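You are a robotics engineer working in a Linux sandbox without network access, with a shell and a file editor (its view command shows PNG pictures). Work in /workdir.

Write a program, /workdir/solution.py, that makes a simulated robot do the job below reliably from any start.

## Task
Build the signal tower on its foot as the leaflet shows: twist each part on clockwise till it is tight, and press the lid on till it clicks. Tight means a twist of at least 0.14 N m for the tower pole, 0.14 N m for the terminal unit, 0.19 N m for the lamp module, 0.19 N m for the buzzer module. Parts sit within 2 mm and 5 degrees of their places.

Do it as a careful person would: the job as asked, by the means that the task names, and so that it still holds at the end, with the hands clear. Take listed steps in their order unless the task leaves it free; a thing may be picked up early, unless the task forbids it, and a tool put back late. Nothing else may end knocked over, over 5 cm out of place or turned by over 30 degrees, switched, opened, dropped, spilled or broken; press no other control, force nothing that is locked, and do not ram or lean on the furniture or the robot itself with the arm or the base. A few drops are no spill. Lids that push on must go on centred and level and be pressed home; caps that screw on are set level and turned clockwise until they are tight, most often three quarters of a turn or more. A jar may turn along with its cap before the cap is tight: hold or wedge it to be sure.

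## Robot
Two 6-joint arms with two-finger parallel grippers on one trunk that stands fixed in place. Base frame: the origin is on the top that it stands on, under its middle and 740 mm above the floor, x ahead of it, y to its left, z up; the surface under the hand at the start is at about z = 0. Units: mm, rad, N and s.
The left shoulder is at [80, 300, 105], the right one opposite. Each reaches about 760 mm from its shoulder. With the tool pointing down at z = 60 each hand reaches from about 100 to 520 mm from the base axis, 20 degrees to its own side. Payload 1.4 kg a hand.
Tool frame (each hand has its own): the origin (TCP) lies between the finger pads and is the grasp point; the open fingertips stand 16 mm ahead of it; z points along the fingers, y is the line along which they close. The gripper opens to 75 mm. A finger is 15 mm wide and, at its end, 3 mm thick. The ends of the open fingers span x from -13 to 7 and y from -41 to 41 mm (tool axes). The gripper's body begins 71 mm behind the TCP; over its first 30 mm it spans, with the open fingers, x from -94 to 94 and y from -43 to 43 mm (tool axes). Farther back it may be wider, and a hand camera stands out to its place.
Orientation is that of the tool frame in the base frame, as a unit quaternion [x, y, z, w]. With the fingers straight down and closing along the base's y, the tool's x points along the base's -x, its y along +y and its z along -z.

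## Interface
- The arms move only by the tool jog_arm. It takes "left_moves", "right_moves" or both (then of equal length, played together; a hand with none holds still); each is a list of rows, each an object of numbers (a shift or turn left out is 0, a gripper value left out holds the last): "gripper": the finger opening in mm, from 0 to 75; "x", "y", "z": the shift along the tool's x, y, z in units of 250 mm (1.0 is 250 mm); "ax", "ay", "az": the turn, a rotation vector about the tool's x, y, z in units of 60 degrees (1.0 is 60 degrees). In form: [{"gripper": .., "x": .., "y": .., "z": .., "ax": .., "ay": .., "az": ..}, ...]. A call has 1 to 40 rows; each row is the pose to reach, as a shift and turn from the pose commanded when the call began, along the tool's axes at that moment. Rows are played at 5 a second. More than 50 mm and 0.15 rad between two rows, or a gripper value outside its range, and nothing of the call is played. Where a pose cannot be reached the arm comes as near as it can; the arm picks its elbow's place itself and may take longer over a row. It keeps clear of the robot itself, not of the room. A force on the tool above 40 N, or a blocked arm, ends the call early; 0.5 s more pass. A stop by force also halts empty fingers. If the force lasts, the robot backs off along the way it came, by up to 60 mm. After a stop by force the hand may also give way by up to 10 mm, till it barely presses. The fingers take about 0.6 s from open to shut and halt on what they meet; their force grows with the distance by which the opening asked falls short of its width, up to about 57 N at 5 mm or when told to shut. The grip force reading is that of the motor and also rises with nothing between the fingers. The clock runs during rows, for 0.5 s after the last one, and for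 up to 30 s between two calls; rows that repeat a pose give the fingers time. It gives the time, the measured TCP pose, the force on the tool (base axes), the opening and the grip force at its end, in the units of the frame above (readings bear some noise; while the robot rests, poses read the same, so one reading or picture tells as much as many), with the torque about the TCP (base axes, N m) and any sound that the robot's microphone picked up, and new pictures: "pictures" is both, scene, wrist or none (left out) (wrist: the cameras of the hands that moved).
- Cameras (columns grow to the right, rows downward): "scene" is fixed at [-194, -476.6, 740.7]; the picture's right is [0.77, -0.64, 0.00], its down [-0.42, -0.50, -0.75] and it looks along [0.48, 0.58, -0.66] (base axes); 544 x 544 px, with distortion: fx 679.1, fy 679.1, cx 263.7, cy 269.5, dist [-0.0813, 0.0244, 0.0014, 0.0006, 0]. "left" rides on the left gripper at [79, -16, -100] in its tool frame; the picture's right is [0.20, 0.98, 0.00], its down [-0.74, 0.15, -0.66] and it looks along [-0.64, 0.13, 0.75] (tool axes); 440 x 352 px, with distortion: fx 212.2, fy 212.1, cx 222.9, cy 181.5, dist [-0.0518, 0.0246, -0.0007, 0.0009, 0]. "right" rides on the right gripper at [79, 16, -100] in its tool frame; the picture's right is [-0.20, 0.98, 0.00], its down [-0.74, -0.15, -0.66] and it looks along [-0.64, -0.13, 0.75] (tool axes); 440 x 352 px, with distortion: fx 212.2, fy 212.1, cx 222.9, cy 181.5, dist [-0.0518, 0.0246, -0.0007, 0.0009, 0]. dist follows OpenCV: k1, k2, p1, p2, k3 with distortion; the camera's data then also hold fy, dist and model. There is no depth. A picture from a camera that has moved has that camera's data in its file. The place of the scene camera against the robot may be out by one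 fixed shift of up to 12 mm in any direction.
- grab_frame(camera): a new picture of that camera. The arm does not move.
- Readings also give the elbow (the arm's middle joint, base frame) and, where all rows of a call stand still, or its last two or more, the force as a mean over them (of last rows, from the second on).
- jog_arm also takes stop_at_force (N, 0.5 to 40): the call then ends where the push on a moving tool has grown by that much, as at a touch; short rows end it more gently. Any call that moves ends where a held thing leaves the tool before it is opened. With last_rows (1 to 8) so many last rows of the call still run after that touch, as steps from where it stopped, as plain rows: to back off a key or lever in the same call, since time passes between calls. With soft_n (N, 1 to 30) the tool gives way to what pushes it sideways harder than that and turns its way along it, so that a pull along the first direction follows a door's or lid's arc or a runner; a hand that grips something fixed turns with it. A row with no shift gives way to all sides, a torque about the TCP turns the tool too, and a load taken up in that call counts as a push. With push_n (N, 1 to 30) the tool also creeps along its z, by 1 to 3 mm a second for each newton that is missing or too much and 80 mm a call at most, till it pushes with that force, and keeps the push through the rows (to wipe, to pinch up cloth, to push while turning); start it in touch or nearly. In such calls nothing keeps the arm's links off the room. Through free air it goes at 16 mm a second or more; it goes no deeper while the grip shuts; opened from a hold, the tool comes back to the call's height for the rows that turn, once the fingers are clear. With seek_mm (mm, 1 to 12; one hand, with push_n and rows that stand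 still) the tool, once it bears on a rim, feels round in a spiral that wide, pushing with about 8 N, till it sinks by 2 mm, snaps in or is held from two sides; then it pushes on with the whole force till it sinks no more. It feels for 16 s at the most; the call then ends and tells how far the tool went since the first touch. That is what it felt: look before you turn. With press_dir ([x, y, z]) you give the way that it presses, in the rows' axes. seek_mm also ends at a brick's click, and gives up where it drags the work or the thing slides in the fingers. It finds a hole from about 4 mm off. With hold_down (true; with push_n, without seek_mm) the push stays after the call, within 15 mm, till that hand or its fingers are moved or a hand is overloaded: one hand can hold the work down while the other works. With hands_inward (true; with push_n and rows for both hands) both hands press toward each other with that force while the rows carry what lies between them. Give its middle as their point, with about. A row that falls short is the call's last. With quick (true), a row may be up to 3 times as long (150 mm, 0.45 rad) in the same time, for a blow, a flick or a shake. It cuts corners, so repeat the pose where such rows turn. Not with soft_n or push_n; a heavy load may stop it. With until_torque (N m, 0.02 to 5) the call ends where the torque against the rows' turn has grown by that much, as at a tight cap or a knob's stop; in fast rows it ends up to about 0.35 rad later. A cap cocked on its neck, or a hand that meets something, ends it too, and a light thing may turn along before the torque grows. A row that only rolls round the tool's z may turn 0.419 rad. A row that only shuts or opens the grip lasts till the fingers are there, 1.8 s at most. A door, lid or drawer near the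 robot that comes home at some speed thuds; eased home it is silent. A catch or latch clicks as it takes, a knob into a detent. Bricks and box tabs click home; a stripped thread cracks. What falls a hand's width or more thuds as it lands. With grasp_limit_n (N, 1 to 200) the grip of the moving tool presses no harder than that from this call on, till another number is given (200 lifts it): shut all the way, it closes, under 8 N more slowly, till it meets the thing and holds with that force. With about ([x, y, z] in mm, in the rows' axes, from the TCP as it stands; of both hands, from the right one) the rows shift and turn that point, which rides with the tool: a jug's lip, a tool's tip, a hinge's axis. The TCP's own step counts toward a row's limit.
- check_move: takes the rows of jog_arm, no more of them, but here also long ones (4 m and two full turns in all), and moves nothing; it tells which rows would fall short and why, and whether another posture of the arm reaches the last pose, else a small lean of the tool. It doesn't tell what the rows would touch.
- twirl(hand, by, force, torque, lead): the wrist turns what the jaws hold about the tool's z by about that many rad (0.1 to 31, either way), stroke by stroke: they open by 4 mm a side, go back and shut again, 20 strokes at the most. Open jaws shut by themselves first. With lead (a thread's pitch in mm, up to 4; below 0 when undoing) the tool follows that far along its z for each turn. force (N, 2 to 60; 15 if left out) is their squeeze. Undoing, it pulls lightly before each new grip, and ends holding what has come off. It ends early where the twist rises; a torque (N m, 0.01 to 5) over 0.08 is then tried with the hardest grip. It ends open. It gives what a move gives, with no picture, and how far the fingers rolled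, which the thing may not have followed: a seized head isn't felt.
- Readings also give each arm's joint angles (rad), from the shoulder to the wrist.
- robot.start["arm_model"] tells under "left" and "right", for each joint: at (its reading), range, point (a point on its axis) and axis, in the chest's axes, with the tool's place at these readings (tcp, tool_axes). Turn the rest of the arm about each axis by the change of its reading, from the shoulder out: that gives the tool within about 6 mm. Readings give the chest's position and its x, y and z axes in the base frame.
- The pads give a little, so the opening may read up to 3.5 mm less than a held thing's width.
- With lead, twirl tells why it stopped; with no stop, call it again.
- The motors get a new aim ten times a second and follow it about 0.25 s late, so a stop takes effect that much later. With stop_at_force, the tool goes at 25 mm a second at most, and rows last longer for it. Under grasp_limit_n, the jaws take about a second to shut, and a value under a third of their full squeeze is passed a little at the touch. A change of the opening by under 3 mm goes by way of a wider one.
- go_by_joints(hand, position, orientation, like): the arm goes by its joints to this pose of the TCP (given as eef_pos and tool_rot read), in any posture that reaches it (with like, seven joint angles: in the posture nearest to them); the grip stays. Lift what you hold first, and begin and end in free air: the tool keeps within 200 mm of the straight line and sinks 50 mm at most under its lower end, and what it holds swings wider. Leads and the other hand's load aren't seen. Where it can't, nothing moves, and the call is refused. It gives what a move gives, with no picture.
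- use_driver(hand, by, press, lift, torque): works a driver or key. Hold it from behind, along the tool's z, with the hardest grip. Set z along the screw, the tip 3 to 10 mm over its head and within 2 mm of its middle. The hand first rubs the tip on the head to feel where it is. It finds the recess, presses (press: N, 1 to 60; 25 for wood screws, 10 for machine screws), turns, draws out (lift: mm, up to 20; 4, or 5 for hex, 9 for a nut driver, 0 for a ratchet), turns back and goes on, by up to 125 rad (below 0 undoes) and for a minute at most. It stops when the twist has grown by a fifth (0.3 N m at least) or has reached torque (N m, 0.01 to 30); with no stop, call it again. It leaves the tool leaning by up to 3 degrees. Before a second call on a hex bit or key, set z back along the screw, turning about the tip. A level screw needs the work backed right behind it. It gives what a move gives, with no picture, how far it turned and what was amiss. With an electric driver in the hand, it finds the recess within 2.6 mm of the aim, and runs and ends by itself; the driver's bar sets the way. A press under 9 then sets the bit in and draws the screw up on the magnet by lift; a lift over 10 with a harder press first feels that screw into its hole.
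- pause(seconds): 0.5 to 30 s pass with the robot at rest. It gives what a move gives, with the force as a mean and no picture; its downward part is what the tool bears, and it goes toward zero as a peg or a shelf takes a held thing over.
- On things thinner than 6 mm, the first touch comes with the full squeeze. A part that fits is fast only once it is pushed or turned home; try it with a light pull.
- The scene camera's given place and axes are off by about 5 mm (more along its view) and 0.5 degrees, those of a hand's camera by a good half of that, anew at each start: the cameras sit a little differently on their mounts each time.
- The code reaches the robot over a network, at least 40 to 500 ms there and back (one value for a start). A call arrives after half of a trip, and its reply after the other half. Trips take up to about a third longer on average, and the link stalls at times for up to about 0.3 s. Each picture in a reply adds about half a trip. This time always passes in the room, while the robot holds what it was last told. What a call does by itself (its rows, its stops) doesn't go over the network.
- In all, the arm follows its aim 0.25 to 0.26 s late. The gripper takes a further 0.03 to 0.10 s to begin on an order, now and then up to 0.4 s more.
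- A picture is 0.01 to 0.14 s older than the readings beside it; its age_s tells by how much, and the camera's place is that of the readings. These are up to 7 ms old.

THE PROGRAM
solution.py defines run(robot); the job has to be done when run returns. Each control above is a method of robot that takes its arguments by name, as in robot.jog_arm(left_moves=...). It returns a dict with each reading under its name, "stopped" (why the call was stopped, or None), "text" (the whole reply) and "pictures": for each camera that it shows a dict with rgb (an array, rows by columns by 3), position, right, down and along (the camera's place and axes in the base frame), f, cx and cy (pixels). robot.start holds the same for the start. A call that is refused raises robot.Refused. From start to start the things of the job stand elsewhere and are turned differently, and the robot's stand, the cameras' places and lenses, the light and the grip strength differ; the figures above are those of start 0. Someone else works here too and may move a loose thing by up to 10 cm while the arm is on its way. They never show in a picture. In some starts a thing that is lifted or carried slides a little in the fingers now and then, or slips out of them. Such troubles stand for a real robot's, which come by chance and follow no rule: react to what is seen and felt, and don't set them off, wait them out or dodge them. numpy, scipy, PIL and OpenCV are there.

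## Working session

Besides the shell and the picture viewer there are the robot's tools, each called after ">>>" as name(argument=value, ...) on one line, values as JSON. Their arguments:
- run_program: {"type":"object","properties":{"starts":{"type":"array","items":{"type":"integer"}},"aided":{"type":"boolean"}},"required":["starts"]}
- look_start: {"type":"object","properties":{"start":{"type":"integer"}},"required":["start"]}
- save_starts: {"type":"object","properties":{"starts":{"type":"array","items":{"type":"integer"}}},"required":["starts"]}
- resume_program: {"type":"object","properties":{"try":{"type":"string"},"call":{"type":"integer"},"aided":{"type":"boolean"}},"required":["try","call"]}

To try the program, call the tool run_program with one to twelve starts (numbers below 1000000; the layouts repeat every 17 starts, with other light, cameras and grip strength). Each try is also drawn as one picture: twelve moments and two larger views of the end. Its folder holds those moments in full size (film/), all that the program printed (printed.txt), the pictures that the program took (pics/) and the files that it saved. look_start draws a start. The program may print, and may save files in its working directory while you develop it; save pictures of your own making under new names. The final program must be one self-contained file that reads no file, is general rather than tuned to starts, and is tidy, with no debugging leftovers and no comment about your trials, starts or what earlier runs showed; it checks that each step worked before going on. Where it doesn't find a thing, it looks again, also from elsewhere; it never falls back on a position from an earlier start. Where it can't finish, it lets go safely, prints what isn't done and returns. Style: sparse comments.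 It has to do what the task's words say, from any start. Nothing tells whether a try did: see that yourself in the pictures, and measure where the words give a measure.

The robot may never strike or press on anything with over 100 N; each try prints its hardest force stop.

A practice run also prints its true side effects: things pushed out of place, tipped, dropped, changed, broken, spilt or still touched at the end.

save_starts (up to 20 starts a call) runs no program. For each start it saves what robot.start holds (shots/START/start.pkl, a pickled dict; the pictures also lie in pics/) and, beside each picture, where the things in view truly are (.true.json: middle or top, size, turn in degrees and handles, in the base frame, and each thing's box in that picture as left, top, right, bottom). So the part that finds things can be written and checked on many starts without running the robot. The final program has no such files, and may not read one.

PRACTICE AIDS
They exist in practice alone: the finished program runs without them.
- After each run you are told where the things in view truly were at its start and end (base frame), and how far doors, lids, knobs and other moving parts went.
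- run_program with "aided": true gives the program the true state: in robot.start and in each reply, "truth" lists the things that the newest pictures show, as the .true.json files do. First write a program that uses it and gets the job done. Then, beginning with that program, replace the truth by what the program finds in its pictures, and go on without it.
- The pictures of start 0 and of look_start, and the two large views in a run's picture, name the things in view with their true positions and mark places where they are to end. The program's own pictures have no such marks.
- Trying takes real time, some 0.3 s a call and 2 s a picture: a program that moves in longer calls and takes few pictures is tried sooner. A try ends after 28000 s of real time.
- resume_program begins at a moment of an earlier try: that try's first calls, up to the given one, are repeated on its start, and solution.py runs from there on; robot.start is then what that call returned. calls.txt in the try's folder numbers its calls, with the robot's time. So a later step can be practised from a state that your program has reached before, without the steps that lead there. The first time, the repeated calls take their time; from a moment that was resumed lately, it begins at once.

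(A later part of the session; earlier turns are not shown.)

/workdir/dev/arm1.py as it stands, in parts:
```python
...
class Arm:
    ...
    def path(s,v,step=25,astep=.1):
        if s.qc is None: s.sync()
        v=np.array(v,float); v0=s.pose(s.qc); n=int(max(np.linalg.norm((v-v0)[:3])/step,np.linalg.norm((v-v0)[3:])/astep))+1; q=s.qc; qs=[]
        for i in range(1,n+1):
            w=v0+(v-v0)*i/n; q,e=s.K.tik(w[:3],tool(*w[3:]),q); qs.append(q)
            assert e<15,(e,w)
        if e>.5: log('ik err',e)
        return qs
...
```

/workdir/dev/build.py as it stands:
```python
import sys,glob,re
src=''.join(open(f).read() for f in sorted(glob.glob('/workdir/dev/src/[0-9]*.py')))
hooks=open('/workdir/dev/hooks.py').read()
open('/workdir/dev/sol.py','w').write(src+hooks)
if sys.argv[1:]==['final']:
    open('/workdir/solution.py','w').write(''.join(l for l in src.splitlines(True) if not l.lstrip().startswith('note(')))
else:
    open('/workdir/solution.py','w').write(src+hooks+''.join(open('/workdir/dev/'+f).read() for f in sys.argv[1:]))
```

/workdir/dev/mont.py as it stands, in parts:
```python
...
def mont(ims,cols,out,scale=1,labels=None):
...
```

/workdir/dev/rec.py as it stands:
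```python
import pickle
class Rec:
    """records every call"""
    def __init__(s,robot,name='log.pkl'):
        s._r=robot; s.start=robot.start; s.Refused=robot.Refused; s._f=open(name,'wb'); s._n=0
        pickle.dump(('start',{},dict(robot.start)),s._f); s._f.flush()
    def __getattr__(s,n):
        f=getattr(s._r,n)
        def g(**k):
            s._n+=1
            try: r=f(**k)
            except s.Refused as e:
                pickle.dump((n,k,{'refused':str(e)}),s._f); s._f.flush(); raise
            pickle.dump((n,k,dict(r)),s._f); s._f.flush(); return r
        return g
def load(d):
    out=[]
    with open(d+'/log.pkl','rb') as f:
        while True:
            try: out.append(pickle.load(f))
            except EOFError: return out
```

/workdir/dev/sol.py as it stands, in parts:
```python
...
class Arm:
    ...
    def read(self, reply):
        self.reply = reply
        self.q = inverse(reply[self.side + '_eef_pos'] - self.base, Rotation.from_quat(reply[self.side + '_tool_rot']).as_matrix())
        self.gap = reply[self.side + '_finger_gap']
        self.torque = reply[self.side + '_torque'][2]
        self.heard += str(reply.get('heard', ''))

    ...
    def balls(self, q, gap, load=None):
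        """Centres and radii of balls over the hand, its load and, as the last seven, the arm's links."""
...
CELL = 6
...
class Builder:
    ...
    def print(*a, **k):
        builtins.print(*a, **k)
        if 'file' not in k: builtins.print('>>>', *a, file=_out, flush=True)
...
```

View /workdir/runs/044_start64/film.png

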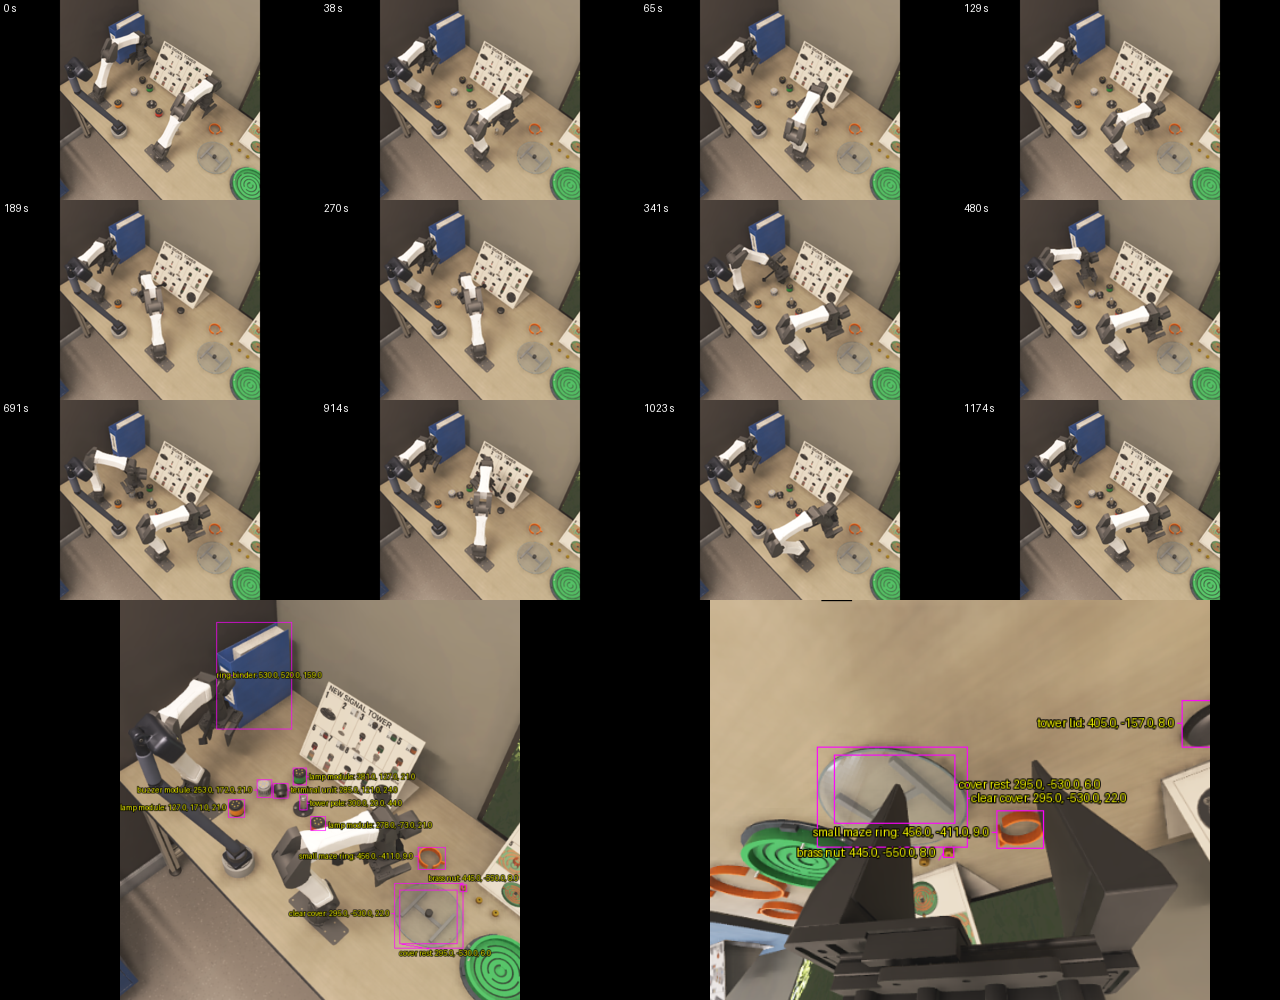

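```bash
cd /workdir; python3 - <<'EOF'
import sys,glob; sys.path.insert(0,'/workdir/dev')
from sol import *; from rec import load
np.set_printoptions(suppress=True,precision=2,linewidth=200)
for run in ('044_start64','044_start65'):
    L=load('/workdir/runs/'+run)
    class F: start=L[0][2]
    arms={s:Arm(F,s) for s in ('left','right')}
    for i,(n,k,r) in enumerate(L):
        if i and 'refused' not in r and r['stopped'] and 'blocked' in r['stopped']:
            A=arms['left']; A.read(r); c,rad=A.balls(A.q,75)
            print(run,i,A.q,'tcp',r['left_eef_pos'],'elbow',r['left_elbow'],'fore',c[-5:-2].round().tolist(), r['left_force'])
EOF
awk '/dropped pole/{f=1} f' runs/044_start71/notes.txt | grep -v "route\|search\|tower\ 0\|follow" | cut -c1-200 | head -48
```

```text
044_start64 226 [ 0.96  0.16  1.57  1.27  0.03 -0.52] tcp [260.4, 538.0, 143.4] elbow [96.1, 350.9, 365.9] fore [[130.0, 399.0, 417.0], [166.0, 451.0, 407.0], [203.0, 504.0, 396.0]] [1.3, 1.7, 1.5]
044_start64 286 [ 1.01  0.14  1.39  1.37  0.01 -0.03] tcp [227.8, 563.9, 194.0] elbow [89.1, 347.1, 367.1] fore [[114.0, 387.0, 429.0], [149.0, 442.0, 432.0], [183.0, 498.0, 435.0]] [2.6, -9.7, 2.0]
044_start64 343 [1.17 0.07 1.5  1.52 0.26 1.24] tcp [173.1, 558.3, 183.3] elbow [74.9, 335.0, 368.1] fore [[95.0, 381.0, 429.0], [120.0, 441.0, 429.0], [146.0, 500.0, 429.0]] [7.7, -15.2, -0.5]
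044_start64 347 [1.15 0.06 1.49 1.54 0.26 1.23] tcp [174.8, 553.4, 189.1] elbow [74.1, 331.9, 369.0] fore [[94.0, 376.0, 430.0], [120.0, 435.0, 432.0], [146.0, 495.0, 433.0]] [-1.8, -2.3, -1.4]
044_start64 351 [1.15 0.06 1.47 1.54 0.26 1.24] tcp [176.4, 555.9, 193.1] elbow [74.1, 331.9, 369.0] fore [[94.0, 375.0, 431.0], [120.0, 435.0, 433.0], [146.0, 494.0, 436.0]] [-0.3, -0.4, -0.3]
044_start64 355 [1.15 0.06 1.44 1.54 0.26 1.25] tcp [180.7, 561.9, 201.2] elbow [75.0, 333.0, 369.1] fore [[94.0, 374.0, 432.0], [120.0, 433.0, 437.0], [147.0, 492.0, 442.0]] [0.1, -0.1, 0.6]
044_start64 359 [1.14 0.06 1.41 1.53 0.26 1.25] tcp [183.9, 566.8, 208.1] elbow [75.0, 333.0, 369.1] fore [[93.0, 373.0, 433.0], [120.0, 432.0, 440.0], [147.0, 490.0, 447.0]] [-0.2, 0.4, 1.7]
044_start64 363 [1.14 0.07 1.34 1.54 0.26 1.27] tcp [188.4, 576.3, 223.4] elbow [76.2, 334.9, 367.8] fore [[93.0, 371.0, 436.0], [119.0, 429.0, 446.0], [146.0, 488.0, 456.0]] [-0.9, -1.5, -1.6]
044_start64 367 [1.14 0.07 1.33 1.54 0.26 1.26] tcp [190.5, 577.8, 226.8] elbow [76.2, 334.9, 367.8] fore [[93.0, 370.0, 436.0], [119.0, 428.0, 447.0], [146.0, 487.0, 459.0]] [-0.9, 0.9, 0.9]
044_start65 242 [1.12 0.18 1.62 1.19 0.25 0.93] tcp [209.5, 594.8, 123.3] elbow [89.0, 360.9, 365.0] fore [[116.0, 417.0, 412.0], [143.0, 474.0, 397.0], [171.0, 531.0, 383.0]] [0.3, -0.1, 0.2]
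[57] dropped pole 11 34 [ 239.21 -154.43  116.26] | true [216.0, -188.0, 13.0] yaw 156.0 tilt 90
>>> pole: FORCED DROP
[69] identify pole [(0.47, [220.0, -180.0, 12.0], [0.4, 0.9, 0.0]), (0.45, [218.0, -188.0, 12.0], [-0.4, -0.9, 0.0]), (0.25, [302.0, 19.0, 46.0], [0.0, -0.0, 1.0])]
[69] rescue pole right [2.13 9.21 0.2 ]
[71] locate pole 0.45 [ 1.1 -2.1 -3.1] [ 0.01 -0.01 -0.05] 0.0 | true [216.0, -188.0, 13.0] yaw 156.0 tilt 90
[73] locate pole 0.5 [-0.8  6.5  2.4] [-0.01  0.    0.08] 0.0 | true [213.0, -186.0, 13.0] yaw 156.0 tilt 90
>>> pole: it has been moved
[76] rescue pole right [ 2.13 13.47  0.2 ]
[78] locate pole 0.47 [-1.1 -2.2  0.5] [-0.01  0.    0.02] 0.0 | true [213.0, -186.0, 13.0] yaw 156.0 tilt 90
[80] locate pole 0.49 [-0.2 -0.8  1.5] [-0.01  0.    0.01] 0.0 | true [213.0, -186.0, 13.0] yaw 156.0 tilt 90
[91] meeting 596 27 4
[97] offered 0.6 [0.5 0.2 1. ] [ 137.08 -101.37  252.6 ] | true [141.0, -108.0, 250.0] yaw -164.0 tilt 98
[99] offered 0.55 [ 1.6 -1.1  0.1] [ 137.63 -101.15  253.61] | true [141.0, -108.0, 250.0] yaw -164.0 tilt 98
>>> pole: it found no way there; nothing moved
[127] plan pole 2.9 left [ 0.42  0.3  -0.59] [ 2.61  0.82 -2.6 ] None
[129] locate pole 0.51 [13.3 -5.9  0.8] [ 0.   -0.01 -0.  ] 1.0 | true [405.0, 217.0, 30.0] yaw -56.0 tilt 180
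>>> pole: it has been moved
[132] plan pole 4.1 left [ 0.7   0.32 -0.2 ] [ 3.79  0.7  -2.36] None
[134] locate pole 0.44 [2.6 3.9 2.1] [ 0.   -0.02 -0.  ] 0.0 | true [405.0, 217.0, 30.0] yaw -56.0 tilt 180
[136] locate pole 0.39 [-0.5 -1.2 -1.8] [-0. -0. -0.] -1.0 | true [405.0, 217.0, 30.0] yaw -56.0 tilt 180
[143] offset [-4.5 -4.2 41.4] [0.6 0.1] | true [289.0, 11.0, 85.0] yaw -4.0 tilt 180
[145] offset [-0.3 -4.1 25.4] [0.5 0.8] | true [293.0, 11.0, 69.0] yaw -4.0 tilt 179
[151] offset [ 0.6 -0.3 13.8] [ 0.3 -0.2] | true [294.0, 14.0, 58.0] yaw -4.0 tilt 179
[153] offset [ 0.9 -1.2  8.5] [-0.2 -0.2] | true [294.0, 13.0, 53.0] yaw -5.0 tilt 179
[161] offset [ 0.3 -0.9 15. ] [-0.1  0.3] | true [294.0, 14.0, 59.0] yaw -4.0 tilt 179
[163] offset [-0.1  0.1  8.7] [-0.4  0.5] | true [293.0, 15.0, 53.0] yaw -4.0 tilt 178
[171] offset [ 0.9 -0.3 12.8] [-0.2  0.3] | true [294.0, 15.0, 56.0] yaw -4.0 tilt 179
[178] offset [ 1.2  0.8 14.8] [ 0.1 -0. ] | true [294.0, 15.0, 59.0] yaw -4.0 tilt 179
[180] offset [0.3 3.1 8.6] [0.  0.1] | true [293.0, 18.0, 52.0] yaw -4.0 tilt 179
[186] offset [-1.  -2.3 14.4] [-0.   0.1] | true [292.0, 13.0, 58.0] yaw -4.0 tilt 179
[188] offset [-1.  -2.7  8.7] [-0.3  0.5] | true [292.0, 12.0, 53.0] yaw -4.0 tilt 179
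[196] offset [ 3.   2.  14.1] [-0.   0.2] | true [296.0, 17.0, 58.0] yaw -4.0 tilt 179
[199] offset [ 3.3  3.4 14.4] [ 0.3 -0.2] | true [296.0, 18.0, 58.0] yaw -4.0 tilt 179
[201] offset [2.9 4.9 8.8] [-0.2 -0.2] | true [296.0, 20.0, 53.0] yaw -4.0 tilt 179
[209] offset [-3.3 -4.1 13.4] [0. 0.] | true [290.0, 11.0, 57.0] yaw -4.0 tilt 179
[211] offset [-2.8 -4.8  8.7] [-0.3  0.6] | true [290.0, 10.0, 52.0] yaw -4.0 tilt 178
[215] offset [-1.4  0.1 15.2] [-0.1  0.1] | true [291.0, 15.0, 59.0] yaw -4.0 tilt 179
[223] offset [-1.2  1.8 14.7] [0.1 0. ] | true [292.0, 17.0, 58.0] yaw -4.0 tilt 179
[225] offset [-2.9  1.4  8.5] [-0.   0.3] | true [290.0, 16.0, 52.0] yaw -4.0 tilt 179
[229] offset [ 2.9 -2.5 13.9] [0.  0.1] | true [296.0, 13.0, 58.0] yaw -4.0 tilt 179
[237] offset [ 1.7 -4.5 14.8] [-0.3  0.6] | true [295.0, 11.0, 59.0] yaw -4.0 tilt 178
[245] offset [ 1.  -1.6 14.4] [-0.3  0.3] | true [294.0, 13.0, 58.0] yaw -4.0 tilt 179
[247] offset [ 2.  -1.9  8.6] [-0.2  0.6] | true [295.0, 13.0, 53.0] yaw -4.0 tilt 178
[255] offset [ 6.2  4.2 14.1] [-0.1  0.3] | true [299.0, 19.0, 58.0] yaw -4.0 tilt 179
[263] offset [ 6.4  4.8 15.4] [-0.2  0.1] | true [300.0, 20.0, 59.0] yaw -4.0 tilt 179
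[271] offset [ 5.5  4.2 15.1] [-0.1  0. ] | true [299.0, 19.0, 59.0] yaw -4.0 tilt 179
[273] offset [5.4 4.9 8.9] [-0.3  0.5] | true [299.0, 20.0, 53.0] yaw -4.0 tilt 179
[281] offset [-5.8 -7.  12.9] [0.1 0.1] | true [288.0, 8.0, 57.0] yaw -4.0 tilt 179grep: warning: stray \ before white space
```

```bash
cd /workdir; cat dev/e1.py; cat dev/mont.py; ls runs/044_start64/pics | head -5
```

```text
import sys,glob,os; sys.path.insert(0,'/workdir/dev')
from o1 import *
from multiprocessing import Pool
KEY=lambda n:{'pole': 'tower pole', 'lid': 'tower lid', 'buzzer': 'buzzer module'}.get(n, 'lamp module' if 'lamp' in n else n)
DIRS=[d for p in ('021_*','022_*','036_*','037_*','038_*','039_*') for d in sorted(glob.glob('/workdir/runs/'+p))]
def one(d):
    log={}
    sol.note=lambda *a,**k: a[0]=='search' and log.__setitem__(a[1],a[3])
    b,pics=offline(d,14 if d[14:17] in('021','022') else 16); TT=load(d)[0][2].get('truth') or []
    row=[]
    for n in CUES:
        L=log.get(n,[]); best=L[0] if L else (0,[0,0]); second=max([s for s,p in L if norm(np.subtract(p,best[1]))>40],default=0)
        T=[t for t in TT if t['name']==KEY(n)]; err=min([norm((b.known[n].origin-t['centre'])[:2]) for t in T],default=-1) if n in b.known else 999
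        row.append(f"{best[0]:.2f}/{second:.2f}"+('!%d'%err if err>25 else ''))
    for a in b.arms: a.robot=a.reply=None
    b.failures=None
    pickle.dump((b,pics),open('/tmp/sv_'+d[14:]+'.pkl','wb'))
    return d[14:]+' '+' '.join(row)
if __name__=='__main__':
    dirs=[d for p in sys.argv[1:] for d in sorted(glob.glob('/workdir/runs/'+p))] or DIRS
    with Pool(2) as P:
        for r in P.imap(one,dirs): print(r,flush=True)
import cv2,numpy as np,sys,glob
def mont(ims,cols,out,scale=1,labels=None):
    h=max(i.shape[0] for i in ims); w=max(i.shape[1] for i in ims)
    rows=(len(ims)+cols-1)//cols
    M=np.zeros((rows*h,cols*w,3),np.uint8)
    for k,i in enumerate(ims):
        y,x=k//cols*h,k%cols*w
        M[y:y+i.shape[0],x:x+i.shape[1]]=i
        if labels: cv2.putText(M,str(labels[k]),(x+3,y+int(14/scale)),0,0.5/scale,(0,0,255),max(1,int(1/scale)))
    if scale!=1: M=cv2.resize(M,None,fx=scale,fy=scale,interpolation=cv2.INTER_AREA if scale<1 else cv2.INTER_CUBIC)
    cv2.imwrite(out,M)
if __name__=='__main__':
    fs=sys.argv[3:]
    mont([cv2.imread(f) for f in fs],int(sys.argv[1]),'/workdir/dev/v.png',float(sys.argv[2]),[f.split('/')[-1][:-4] for f in fs])
000_left.json
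000_left.png
000_right.json
000_right.png
000_scene.json
```

```bash
cd /workdir; python3 dev/build.py >/dev/null; python3 dev/e1.py '044_*'; cat > dev/hm.py <<'EOF'
import sys,pickle,os; sys.path.insert(0,'/workdir/dev')
import sol; from sol import *; from mont import mont
ims=[]
for r in sys.argv[1:]:
    b,pics=pickle.load(open(f'/tmp/sv_{r}.pkl','rb'))
    solid=(b.table.field<=0).sum(2)*CELL
    im=cv2.applyColorMap(np.clip(solid*255/460,0,255).astype(np.uint8),cv2.COLORMAP_VIRIDIS)[::-1,::-1]
    im=cv2.resize(im,None,fx=3,fy=3,interpolation=cv2.INTER_NEAREST)
    for y in range(-600,601,200): cv2.putText(im,str(y),(int((620-y)/2)-15,355),0,.4,(255,255,255))
    ims.append(im)
b,pics=pickle.load(open(f'/tmp/sv_{sys.argv[1]}.pkl','rb'))
ims+=[np.ascontiguousarray(pics[i].lens['rgb'][::-1,::-1,::-1]) for i in (0,5)]
mont(ims,2,'/workdir/dev/v.png',1,sys.argv[1:]+['v0','v5'])
EOF
rm -f dev/v.png; python3 dev/hm.py 044_start64 044_start65 044_start69 044_start70
```

```text
044_start64 0.45/0.00 0.18/0.05 0.37/0.00 0.55/0.26 0.58/0.35 0.36/0.08 0.45/0.14 0.27/0.15
044_start65 0.38/0.00 0.21/0.05 0.36/0.02!190 0.52/0.27 0.60/0.35 0.26/0.09 0.41/0.13 0.29/0.19
044_start66 0.41/0.00 0.37/0.06 0.32/0.01 0.54/0.25 0.52/0.37 0.34/0.10 0.45/0.14 0.35/0.14
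044_start67 0.40/0.00 0.35/0.05 0.34/0.01 0.55/0.20 0.56/0.32 0.33/0.08 0.36/0.13 0.27/0.16
044_start68 0.45/0.00 0.37/0.06!65 0.33/0.02 0.53/0.18 0.58/0.27 0.35/0.20 0.39/0.15 0.37/0.15
044_start69 0.44/0.00 0.37/0.06 0.33/0.01 0.51/0.25 0.54/0.35 0.29/0.11 0.34/0.13 0.30/0.13
044_start70 0.41/0.00 0.32/0.06 0.30/0.00 0.50/0.23 0.53/0.35 0.28/0.08 0.42/0.16 0.26/0.14
044_start71 0.33/0.00 0.36/0.05 0.30/0.00 0.50/0.16 0.55/0.29 0.29/0.15 0.35/0.09 0.27/0.10
```

View /workdir/dev/v.png

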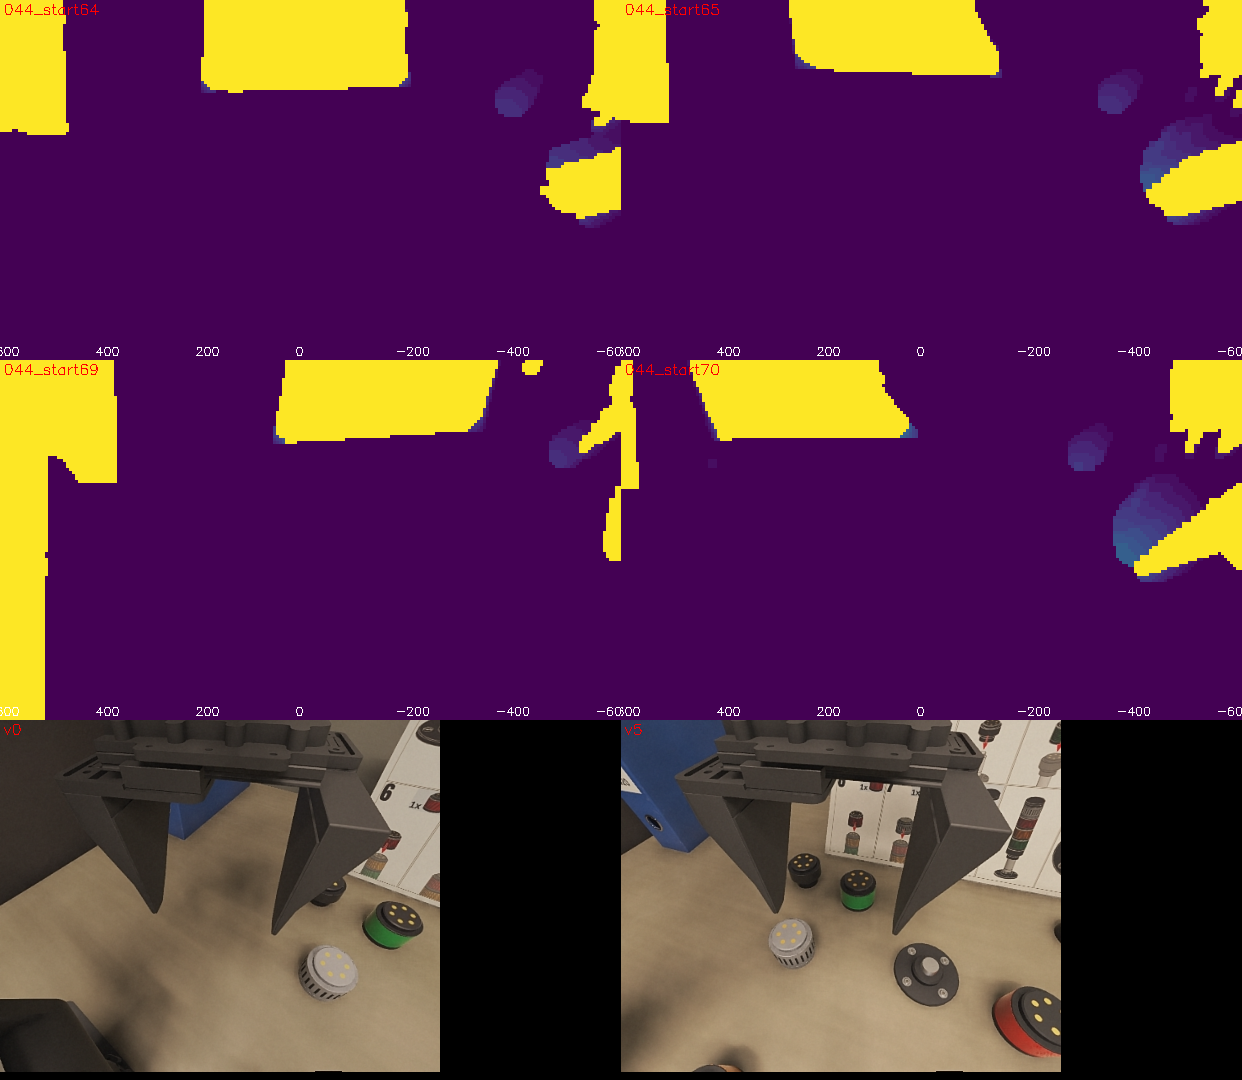

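```bash
cd /workdir; awk '/dropped pole/{f=1} f' runs/044_start69/notes.txt | grep -v "route\|search" | grep -v "identify pole \[(-\?0\.[012]" | cut -c1-200 | head -36; echo; awk '/dropped terminal/{f=1} f' runs/044_start65/notes.txt | grep -v "route\|search" | cut -c1-200 | head -6;  awk '/dropped red/{f=1} f' runs/044_start70/notes.txt | cut -c1-200 | head -4
```

```text
[54] dropped pole 5 20 [361.52  51.69 120.69] | true [482.0, 355.0, 12.0] yaw -129.0 tilt 90
>>> pole: FORCED DROP
[68] identify pole [(0.39, [481.0, 357.0, 12.0], [-0.8, 0.6, 0.0]), (0.38, [485.0, 357.0, 12.0], [0.9, -0.4, 0.0]), (0.38, [489.0, 357.0, 12.0], [0.7, -0.7, 0.0])]
[76] identify pole [(0.43, [485.0, 355.0, 12.0], [0.9, -0.4, 0.0]), (0.41, [481.0, 355.0, 12.0], [-0.7, 0.7, 0.0]), (0.4, [489.0, 357.0, 12.0], [0.7, -0.7, 0.0])]
[76] rescue pole left [ 2.13   inf -3.14]
>>> pole: no hand can reach it
[87] identify pole [(0.31, [490.0, 74.0, 12.0], [1.0, 0.0, 0.0]), (0.3, [490.0, 78.0, 12.0], [0.9, -0.3, 0.0]), (0.3, [466.0, 52.0, 12.0], [0.4, 0.9, 0.0])]
[107] identify pole [(0.32, [517.0, 354.0, 12.0], [0.9, 0.4, 0.0]), (0.32, [517.0, 346.0, 12.0], [-1.0, -0.0, 0.0]), (0.28, [509.0, 364.0, 12.0], [0.4, 0.9, 0.0])]
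[164] identify pole [(0.3, [82.0, 529.0, 12.0], [-1.0, 0.0, 0.0]), (0.26, [76.0, 529.0, 12.0], [1.0, 0.0, 0.0]), (0.26, [303.0, -81.0, 46.0], [-0.0, -0.0, 1.0])]
[176] identify pole [(0.33, [41.0, 533.0, 12.0], [-1.0, 0.3, 0.0]), (0.3, [41.0, 523.0, 12.0], [-1.0, -0.0, 0.0]), (0.26, [303.0, -81.0, 46.0], [-0.0, -0.0, 1.0])]
>>> pole: it is nowhere to be seen
[199] identify pole [(0.49, [487.0, 357.0, 12.0], [0.7, -0.7, 0.0]), (0.44, [485.0, 357.0, 12.0], [0.9, -0.4, 0.0]), (0.38, [511.0, 365.0, 12.0], [-1.0, 0.1, 0.0])]
[199] rescue pole left [ 2.13   inf -3.14]
>>> pole: no hand can reach it
[218] identify pole [(0.41, [383.0, 3.0, 12.0], [0.4, -0.9, 0.0]), (0.4, [384.0, 7.0, 12.0], [0.4, -0.9, 0.0]), (0.39, [383.0, 1.0, 12.0], [0.7, -0.7, 0.0])]
[226] identify pole [(0.58, [486.0, 356.0, 12.0], [0.8, -0.6, 0.0]), (0.5, [484.0, 356.0, 12.0], [0.9, -0.5, 0.0]), (0.38, [512.0, 364.0, 12.0], [-1.0, 0.0, 0.0])]
[226] rescue pole left [ 2.13   inf -3.14]
>>> pole: no hand can reach it
[257] identify pole [(0.46, [384.0, 5.0, 12.0], [0.9, -0.4, 0.0]), (0.45, [384.0, 7.0, 12.0], [0.7, -0.7, 0.0]), (0.43, [366.0, 19.0, 29.0], [-0.0, 0.0, -1.0])]
[257] rescue pole right [2.13 6.18 0.  ]
[261] locate pole 0.31 [ 4.1  0.6 -0.7] [-0.01 -0.03 -0.04] -0.0 | true [482.0, 355.0, 12.0] yaw -129.0 tilt 90
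[263] locate pole 0.3 [ 0.5 -0.9 -1.7] [-0.01 -0.02 -0.05] -0.0 | true [482.0, 355.0, 12.0] yaw -129.0 tilt 90
>>> pole: the fingers missed it
[282] identify pole [(0.3, [514.0, 359.0, 12.0], [0.9, 0.3, 0.0]), (0.3, [514.0, 365.0, 12.0], [-0.9, -0.3, 0.0]), (0.22, [514.0, 363.0, 12.0], [-0.7, -0.7, 0.0])]
[382] identify pole [(0.35, [517.0, 355.0, 12.0], [0.9, 0.4, 0.0]), (0.33, [515.0, 355.0, 12.0], [-0.9, -0.3, 0.0]), (0.27, [517.0, 367.0, 12.0], [-0.7, -0.7, 0.0])]
>>> pole: it is nowhere to be seen
[393] identify pole [(0.45, [376.0, 14.0, 29.0], [0.0, -0.0, -1.0]), (0.43, [396.0, 0.0, 12.0], [0.7, -0.7, 0.0]), (0.43, [396.0, 10.0, 12.0], [1.0, 0.0, 0.0])]
[393] rescue pole left [-2.44  0.07  0.49]
[395] locate pole 0.41 [-2.9  1.2 -0. ] [-0.   -0.01  0.  ] -0.0 | true [482.0, 355.0, 12.0] yaw -129.0 tilt 90
[397] locate pole 0.39 [ 0.6 -3.9 -0.3] [0. 0. 0.] -1.0 | true [482.0, 355.0, 12.0] yaw -129.0 tilt 90
>>> pole: the fingers missed it
[413] identify pole [(0.48, [410.0, -12.0, 12.0], [0.7, -0.7, 0.0]), (0.45, [412.0, -10.0, 12.0], [1.0, -0.0, 0.0]), (0.45, [412.0, -10.0, 12.0], [0.9, -0.4, 0.0])]
[413] rescue pole left [ 2.41  2.6  -0.1 ]
[415] locate pole 0.48 [-2.  -0.  -0.1] [-0.02 -0.02  0.  ] -0.0 | true [482.0, 355.0, 12.0] yaw -129.0 tilt 90
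[417] locate pole 0.43 [-2.9 -3.4  1.6] [-0.01 -0.01  0.02] -0.0 | true [482.0, 355.0, 12.0] yaw -129.0 tilt 90
>>> pole: the fingers missed it

[171] dropped terminal unit 8 16 [377.79 171.64 174.04] | true [468.0, 161.0, 21.0] yaw -9.0 tilt 0
>>> terminal unit: FORCED DROP
[183] identify terminal unit [(0.51, [472.0, 151.0, 21.0], [0.0, -0.0, -1.0]), (0.49, [466.0, 149.0, 25.0], [1.0, -0.0, 0.0]), (0.45, [470.0, 153.0, 25.0], [-0.9, -0.3, 0.4])]
[183] rescue terminal unit left [ 2.58   inf -3.14]
>>> terminal unit: no hand can reach it
[194] identify terminal unit [(0.49, [476.0, 150.0, 21.0], [-0.0, 0.0, -1.0]), (0.46, [466.0, 150.0, 25.0], [0.8, -0.4, 0.4]), (0.45, [464.0, 150.0, 25.0], [0.9, 0.0, 0.4])]
[398] dropped red lamp 19 22 [295.6  120.01 236.91] | true [300.0, 120.0, 158.0] yaw 13.0 tilt 0
>>> red lamp: FORCED DROP
[402] route 0 -28.0 2.0 [ -3.7 -28. ] 2.6 2.6
[403] route 0 44.0 0.0 [50. 44.] 1.2 1.2
```

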